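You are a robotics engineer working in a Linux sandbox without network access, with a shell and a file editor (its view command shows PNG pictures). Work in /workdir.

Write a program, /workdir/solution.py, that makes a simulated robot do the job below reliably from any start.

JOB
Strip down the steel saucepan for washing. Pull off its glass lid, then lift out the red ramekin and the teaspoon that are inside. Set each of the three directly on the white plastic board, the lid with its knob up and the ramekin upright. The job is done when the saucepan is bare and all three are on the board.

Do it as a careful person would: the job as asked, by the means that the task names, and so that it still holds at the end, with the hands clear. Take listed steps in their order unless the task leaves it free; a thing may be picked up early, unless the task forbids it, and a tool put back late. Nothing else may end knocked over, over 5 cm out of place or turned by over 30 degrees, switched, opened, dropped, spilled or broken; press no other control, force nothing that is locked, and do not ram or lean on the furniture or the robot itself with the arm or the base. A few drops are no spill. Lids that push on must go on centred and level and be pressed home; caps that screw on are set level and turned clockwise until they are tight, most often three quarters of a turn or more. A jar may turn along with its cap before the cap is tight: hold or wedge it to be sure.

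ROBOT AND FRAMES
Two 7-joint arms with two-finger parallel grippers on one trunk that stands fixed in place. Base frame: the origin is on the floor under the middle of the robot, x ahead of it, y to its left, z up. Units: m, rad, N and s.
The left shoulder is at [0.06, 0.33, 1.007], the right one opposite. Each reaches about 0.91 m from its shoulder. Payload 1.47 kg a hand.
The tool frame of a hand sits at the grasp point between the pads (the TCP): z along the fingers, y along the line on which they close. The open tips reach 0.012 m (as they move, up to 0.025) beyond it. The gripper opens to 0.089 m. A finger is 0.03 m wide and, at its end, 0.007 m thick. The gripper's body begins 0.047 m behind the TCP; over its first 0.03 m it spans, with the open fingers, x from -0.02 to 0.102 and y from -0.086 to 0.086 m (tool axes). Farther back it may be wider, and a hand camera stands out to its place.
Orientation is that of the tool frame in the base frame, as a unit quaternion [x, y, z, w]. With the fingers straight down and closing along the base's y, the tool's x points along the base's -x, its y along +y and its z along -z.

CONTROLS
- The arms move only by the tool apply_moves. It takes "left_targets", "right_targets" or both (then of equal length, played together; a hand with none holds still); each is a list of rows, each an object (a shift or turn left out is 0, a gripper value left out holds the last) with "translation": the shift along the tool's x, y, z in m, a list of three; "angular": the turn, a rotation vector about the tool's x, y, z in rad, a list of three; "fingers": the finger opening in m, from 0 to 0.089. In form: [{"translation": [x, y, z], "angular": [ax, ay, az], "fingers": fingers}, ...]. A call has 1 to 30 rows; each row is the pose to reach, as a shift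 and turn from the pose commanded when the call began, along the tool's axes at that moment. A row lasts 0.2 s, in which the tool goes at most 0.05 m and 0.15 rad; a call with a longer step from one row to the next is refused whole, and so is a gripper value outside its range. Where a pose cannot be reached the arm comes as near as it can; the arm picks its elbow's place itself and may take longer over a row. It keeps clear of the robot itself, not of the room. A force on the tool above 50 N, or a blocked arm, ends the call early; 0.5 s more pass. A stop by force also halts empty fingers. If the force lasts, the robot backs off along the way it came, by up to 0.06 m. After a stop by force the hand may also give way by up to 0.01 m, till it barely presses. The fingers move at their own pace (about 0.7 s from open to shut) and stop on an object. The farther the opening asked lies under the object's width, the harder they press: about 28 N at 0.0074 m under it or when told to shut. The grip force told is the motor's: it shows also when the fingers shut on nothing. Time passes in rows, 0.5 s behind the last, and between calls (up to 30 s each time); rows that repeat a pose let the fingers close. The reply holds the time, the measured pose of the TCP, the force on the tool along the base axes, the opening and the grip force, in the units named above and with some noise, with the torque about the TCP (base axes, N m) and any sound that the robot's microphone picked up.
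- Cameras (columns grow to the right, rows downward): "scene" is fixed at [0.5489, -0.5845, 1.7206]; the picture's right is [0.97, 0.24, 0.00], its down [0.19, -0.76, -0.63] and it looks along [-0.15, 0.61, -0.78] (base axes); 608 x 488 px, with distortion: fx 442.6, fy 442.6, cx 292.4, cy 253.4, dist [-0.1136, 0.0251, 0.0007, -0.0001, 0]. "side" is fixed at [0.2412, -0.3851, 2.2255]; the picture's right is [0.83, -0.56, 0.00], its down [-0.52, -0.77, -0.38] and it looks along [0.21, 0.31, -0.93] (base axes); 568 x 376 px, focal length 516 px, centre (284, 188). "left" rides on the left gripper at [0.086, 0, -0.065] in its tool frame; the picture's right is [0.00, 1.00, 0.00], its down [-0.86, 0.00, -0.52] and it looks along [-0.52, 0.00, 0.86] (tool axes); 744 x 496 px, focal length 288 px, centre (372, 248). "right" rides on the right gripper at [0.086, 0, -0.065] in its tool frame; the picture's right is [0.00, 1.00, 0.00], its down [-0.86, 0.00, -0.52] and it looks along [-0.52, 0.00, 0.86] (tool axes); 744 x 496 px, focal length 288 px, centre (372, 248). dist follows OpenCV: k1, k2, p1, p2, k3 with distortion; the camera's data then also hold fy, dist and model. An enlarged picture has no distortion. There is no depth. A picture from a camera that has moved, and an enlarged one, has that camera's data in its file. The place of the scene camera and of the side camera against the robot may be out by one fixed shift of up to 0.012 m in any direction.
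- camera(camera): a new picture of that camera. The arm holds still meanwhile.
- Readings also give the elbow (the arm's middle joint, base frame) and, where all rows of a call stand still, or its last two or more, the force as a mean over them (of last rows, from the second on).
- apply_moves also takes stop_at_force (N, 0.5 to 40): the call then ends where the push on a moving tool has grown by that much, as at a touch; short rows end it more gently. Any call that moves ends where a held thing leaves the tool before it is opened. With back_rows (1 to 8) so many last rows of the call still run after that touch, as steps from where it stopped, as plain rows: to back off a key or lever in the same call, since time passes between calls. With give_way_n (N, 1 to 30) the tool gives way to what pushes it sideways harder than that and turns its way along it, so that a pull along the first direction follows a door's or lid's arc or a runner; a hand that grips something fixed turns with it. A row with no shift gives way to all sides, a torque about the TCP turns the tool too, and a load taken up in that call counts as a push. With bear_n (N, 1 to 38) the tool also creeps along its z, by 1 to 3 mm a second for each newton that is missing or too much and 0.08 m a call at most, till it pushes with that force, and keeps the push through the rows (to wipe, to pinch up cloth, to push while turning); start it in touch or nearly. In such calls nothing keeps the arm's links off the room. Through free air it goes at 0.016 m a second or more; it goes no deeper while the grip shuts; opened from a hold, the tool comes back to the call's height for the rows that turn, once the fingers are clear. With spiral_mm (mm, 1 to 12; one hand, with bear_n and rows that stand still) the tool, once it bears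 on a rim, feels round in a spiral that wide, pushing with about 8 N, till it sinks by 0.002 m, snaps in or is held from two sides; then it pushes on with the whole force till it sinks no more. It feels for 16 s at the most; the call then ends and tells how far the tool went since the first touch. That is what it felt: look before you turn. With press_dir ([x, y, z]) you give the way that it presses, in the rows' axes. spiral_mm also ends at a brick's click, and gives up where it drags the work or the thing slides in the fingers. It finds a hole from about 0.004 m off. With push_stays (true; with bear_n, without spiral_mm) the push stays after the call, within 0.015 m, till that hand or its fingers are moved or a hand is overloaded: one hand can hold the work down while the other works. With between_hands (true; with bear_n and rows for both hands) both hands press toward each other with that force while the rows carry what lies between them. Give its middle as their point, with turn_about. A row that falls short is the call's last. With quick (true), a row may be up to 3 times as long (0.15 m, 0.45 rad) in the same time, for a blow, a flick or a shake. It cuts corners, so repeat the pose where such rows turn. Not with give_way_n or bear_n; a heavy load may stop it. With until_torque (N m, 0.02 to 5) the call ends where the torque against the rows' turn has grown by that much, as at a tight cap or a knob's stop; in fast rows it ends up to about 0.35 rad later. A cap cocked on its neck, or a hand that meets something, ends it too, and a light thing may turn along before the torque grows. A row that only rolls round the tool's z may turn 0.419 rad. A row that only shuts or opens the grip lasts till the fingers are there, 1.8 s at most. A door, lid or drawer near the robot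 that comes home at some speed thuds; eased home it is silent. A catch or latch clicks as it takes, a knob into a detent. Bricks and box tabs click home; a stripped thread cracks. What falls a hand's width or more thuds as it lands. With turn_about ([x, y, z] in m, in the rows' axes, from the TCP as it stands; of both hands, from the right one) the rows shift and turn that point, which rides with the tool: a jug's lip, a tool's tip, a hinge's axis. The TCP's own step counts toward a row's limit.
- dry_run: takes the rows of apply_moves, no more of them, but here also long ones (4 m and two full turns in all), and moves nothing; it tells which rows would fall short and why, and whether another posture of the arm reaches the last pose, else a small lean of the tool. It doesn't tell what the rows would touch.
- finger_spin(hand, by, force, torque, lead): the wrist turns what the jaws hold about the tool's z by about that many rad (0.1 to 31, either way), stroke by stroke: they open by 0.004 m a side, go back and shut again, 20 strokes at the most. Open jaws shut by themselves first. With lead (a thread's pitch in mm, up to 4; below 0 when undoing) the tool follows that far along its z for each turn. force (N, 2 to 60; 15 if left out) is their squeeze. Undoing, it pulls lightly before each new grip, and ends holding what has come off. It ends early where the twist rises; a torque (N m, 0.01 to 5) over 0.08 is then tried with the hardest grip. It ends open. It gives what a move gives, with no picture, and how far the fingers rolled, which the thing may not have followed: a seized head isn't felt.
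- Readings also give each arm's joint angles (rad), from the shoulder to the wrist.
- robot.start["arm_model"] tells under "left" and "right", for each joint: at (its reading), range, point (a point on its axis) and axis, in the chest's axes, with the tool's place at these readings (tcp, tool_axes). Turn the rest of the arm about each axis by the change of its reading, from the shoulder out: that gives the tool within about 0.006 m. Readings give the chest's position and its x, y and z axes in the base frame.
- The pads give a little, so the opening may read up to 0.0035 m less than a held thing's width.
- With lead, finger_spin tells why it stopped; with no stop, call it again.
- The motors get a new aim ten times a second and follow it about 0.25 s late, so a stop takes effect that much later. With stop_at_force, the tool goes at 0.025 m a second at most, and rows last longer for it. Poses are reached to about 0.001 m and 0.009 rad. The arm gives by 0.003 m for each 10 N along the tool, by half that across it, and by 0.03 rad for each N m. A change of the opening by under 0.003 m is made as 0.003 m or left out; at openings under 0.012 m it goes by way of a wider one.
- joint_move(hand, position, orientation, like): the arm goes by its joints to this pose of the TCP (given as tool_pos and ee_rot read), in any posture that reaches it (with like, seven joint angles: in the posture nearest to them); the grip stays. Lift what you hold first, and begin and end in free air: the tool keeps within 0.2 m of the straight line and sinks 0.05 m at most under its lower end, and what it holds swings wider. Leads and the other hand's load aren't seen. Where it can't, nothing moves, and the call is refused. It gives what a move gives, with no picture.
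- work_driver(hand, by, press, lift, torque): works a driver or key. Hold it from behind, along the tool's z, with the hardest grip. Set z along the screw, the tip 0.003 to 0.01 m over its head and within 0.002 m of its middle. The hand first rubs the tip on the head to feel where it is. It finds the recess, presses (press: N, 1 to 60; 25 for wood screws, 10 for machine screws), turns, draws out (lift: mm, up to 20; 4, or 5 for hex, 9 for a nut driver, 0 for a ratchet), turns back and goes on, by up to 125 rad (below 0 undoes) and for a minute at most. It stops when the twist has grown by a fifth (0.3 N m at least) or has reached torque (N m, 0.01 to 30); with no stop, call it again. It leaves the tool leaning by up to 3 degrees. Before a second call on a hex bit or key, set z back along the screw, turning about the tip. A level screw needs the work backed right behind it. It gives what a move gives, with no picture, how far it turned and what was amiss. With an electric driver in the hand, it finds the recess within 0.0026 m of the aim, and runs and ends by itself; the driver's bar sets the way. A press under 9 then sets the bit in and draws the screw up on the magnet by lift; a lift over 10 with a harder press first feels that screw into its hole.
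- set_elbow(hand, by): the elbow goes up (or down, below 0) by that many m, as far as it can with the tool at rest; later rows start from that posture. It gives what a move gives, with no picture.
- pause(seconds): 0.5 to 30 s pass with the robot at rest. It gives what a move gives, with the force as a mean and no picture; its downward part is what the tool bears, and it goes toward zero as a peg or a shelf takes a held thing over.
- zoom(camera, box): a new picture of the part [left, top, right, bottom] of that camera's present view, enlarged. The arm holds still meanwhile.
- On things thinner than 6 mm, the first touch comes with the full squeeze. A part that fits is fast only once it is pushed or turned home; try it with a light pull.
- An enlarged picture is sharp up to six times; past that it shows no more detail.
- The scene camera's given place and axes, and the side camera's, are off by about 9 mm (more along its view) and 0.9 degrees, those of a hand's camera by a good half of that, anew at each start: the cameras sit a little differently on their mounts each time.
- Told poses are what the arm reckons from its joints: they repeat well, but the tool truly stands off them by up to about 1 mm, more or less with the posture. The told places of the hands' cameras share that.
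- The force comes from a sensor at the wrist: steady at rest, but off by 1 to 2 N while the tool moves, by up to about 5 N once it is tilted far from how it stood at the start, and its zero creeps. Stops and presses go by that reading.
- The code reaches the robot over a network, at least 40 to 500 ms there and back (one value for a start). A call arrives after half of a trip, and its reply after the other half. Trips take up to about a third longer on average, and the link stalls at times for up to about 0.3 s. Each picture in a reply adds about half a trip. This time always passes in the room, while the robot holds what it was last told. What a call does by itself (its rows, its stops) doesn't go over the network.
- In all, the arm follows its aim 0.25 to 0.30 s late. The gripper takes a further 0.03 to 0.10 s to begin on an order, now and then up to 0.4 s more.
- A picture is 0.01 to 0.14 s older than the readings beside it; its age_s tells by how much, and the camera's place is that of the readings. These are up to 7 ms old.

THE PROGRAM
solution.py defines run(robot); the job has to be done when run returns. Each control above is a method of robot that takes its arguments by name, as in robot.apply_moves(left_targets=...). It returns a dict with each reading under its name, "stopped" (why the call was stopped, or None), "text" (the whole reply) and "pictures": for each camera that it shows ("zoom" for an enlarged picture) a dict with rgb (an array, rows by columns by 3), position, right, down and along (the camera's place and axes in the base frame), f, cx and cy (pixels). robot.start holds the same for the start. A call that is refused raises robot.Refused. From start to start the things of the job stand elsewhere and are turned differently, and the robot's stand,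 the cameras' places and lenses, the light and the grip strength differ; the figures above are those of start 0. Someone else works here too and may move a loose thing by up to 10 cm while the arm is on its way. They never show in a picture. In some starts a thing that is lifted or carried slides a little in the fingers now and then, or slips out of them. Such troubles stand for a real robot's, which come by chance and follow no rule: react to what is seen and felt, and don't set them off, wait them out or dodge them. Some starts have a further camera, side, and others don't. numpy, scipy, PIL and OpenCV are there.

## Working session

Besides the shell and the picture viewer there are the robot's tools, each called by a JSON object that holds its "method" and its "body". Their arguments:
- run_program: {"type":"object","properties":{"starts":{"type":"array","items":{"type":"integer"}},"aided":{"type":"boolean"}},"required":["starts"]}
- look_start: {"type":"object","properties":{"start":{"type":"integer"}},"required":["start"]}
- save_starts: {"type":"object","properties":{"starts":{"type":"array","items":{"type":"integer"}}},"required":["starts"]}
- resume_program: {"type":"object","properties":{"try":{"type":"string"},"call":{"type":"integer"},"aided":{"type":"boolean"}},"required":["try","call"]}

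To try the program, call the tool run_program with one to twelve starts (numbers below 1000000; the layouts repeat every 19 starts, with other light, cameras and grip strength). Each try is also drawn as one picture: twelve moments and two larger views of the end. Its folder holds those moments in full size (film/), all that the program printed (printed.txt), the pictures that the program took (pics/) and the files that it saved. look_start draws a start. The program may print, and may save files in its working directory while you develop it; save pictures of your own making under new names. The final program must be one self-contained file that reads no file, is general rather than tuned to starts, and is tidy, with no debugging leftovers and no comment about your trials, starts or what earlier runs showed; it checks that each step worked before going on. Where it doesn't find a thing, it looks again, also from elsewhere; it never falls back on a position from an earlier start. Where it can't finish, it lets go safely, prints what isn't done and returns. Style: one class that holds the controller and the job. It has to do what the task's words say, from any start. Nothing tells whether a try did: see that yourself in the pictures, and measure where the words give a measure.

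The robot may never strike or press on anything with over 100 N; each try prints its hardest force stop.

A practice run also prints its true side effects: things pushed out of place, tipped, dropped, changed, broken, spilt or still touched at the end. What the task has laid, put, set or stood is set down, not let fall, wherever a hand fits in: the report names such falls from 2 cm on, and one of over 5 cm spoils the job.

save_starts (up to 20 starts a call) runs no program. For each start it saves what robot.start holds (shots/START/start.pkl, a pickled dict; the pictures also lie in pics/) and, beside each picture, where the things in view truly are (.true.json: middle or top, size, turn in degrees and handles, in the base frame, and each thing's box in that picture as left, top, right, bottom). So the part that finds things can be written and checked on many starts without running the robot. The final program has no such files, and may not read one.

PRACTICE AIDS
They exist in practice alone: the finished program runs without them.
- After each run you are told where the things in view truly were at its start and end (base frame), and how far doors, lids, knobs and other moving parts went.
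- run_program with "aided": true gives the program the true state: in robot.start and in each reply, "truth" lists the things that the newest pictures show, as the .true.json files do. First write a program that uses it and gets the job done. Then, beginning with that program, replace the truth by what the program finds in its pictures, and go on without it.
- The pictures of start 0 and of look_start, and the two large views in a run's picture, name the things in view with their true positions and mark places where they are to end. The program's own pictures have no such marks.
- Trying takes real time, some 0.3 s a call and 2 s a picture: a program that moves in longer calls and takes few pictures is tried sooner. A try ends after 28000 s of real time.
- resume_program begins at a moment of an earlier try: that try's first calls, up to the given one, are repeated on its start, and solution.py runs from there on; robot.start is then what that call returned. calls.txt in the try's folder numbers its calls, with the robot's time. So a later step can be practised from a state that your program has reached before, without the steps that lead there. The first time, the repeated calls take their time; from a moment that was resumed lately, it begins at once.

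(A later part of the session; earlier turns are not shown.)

```bash
cd /workdir; python3 - <<'E'
import cv2,numpy as np,glob
ims=[]
for r in sorted(glob.glob('runs/029_*')):
    im=cv2.imread(sorted(glob.glob(r+'/film/*.png'))[-1]); im=cv2.resize(im,(400,320),interpolation=cv2.INTER_AREA); cv2.putText(im,r.split('start')[1],(4,18),0,0.6,(0,255,255),2); ims.append(im)
cv2.imwrite('/tmp/s.png',np.vstack([np.hstack(ims[k:k+4]) for k in (0,4,8)]))
rows=[]
for s in (74,75):
    fs=sorted(glob.glob(f'runs/029_start{s}/pics/*_left.png')); print(len(fs))
    rows.append(np.hstack([cv2.resize(cv2.imread(f),(372,248),interpolation=cv2.INTER_AREA) for f in (fs[-10],fs[-9],fs[-8],fs[-6])]))
cv2.imwrite('/tmp/s2.png',np.vstack(rows))
E
cmp solution.py dev/main.py && cmp solution.py runs/029_start74/solution.py && echo same; grep -n "open(\|pickle\|truth\|#" solution.py
```

```text
25
25
same
16:CLUTTER_DOUBT = 0.07  # How much more a spoon's outline must convince outside the saucepan, among other shiny things.
53:    # ---- The job
210:    # ---- Planning
344:    # ---- Finding things
446:    # ---- Pictures
609:    # ---- Moving
692:    # ---- Geometry
743:    # ---- Models of the things
```

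View /tmp/s.png

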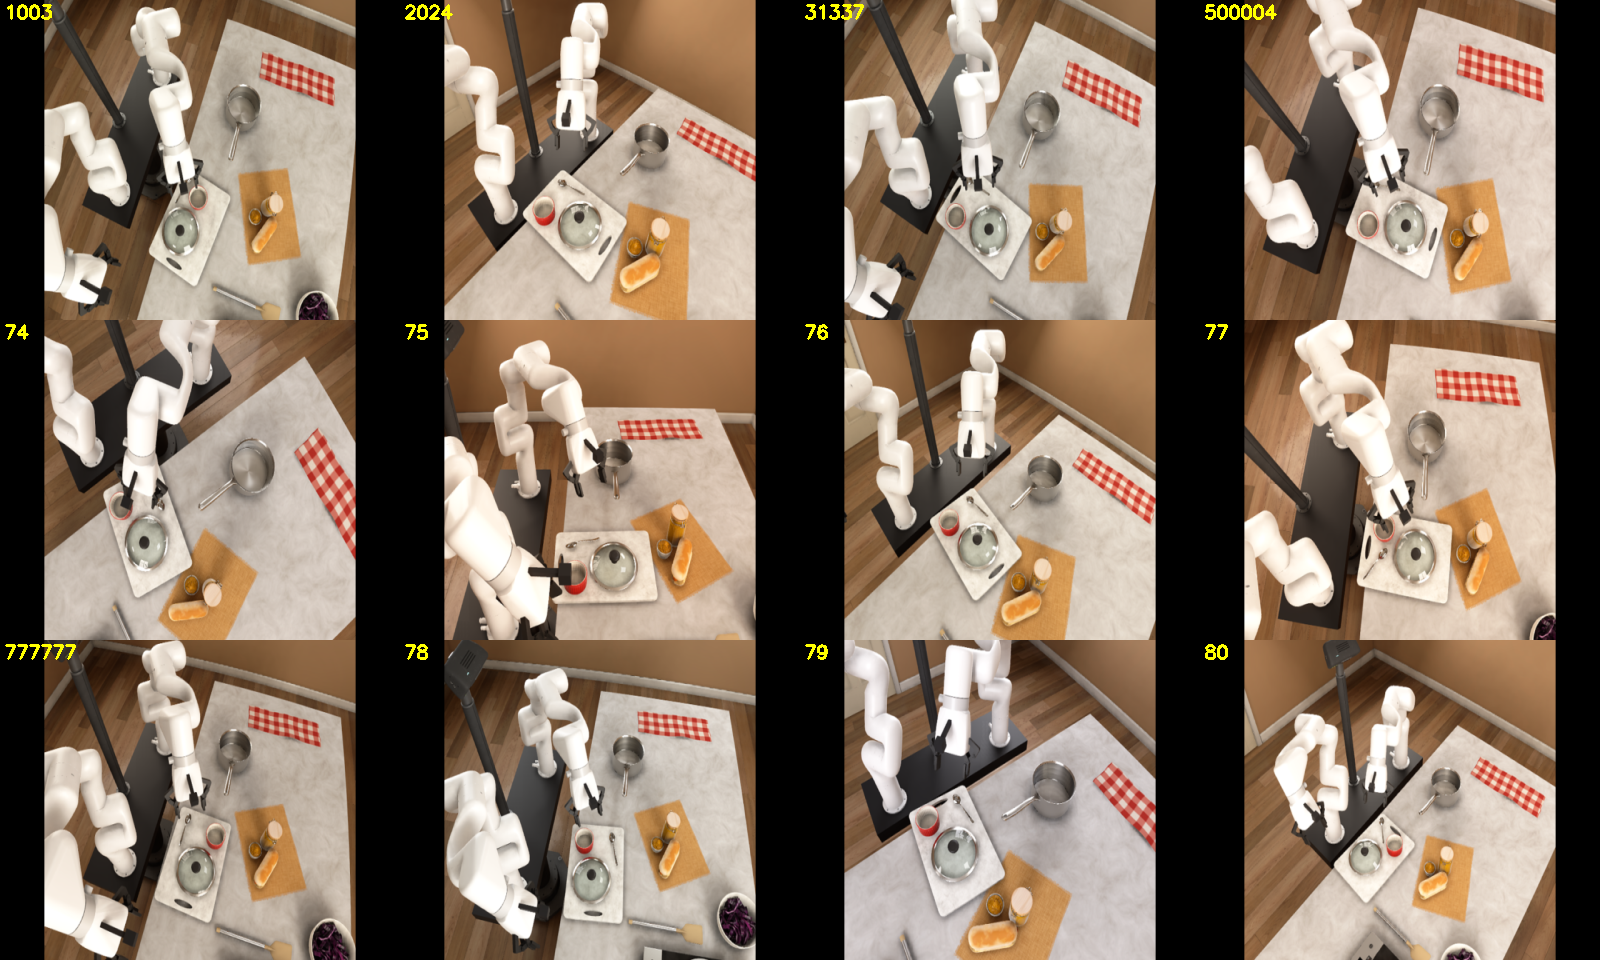

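View /tmp/s2.png

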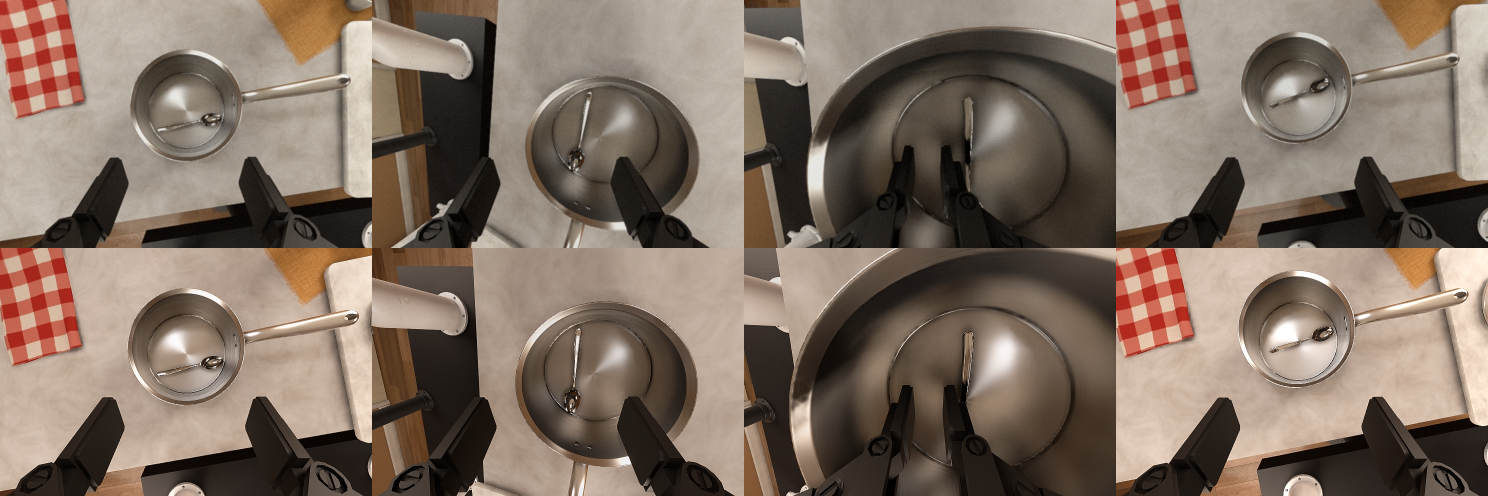

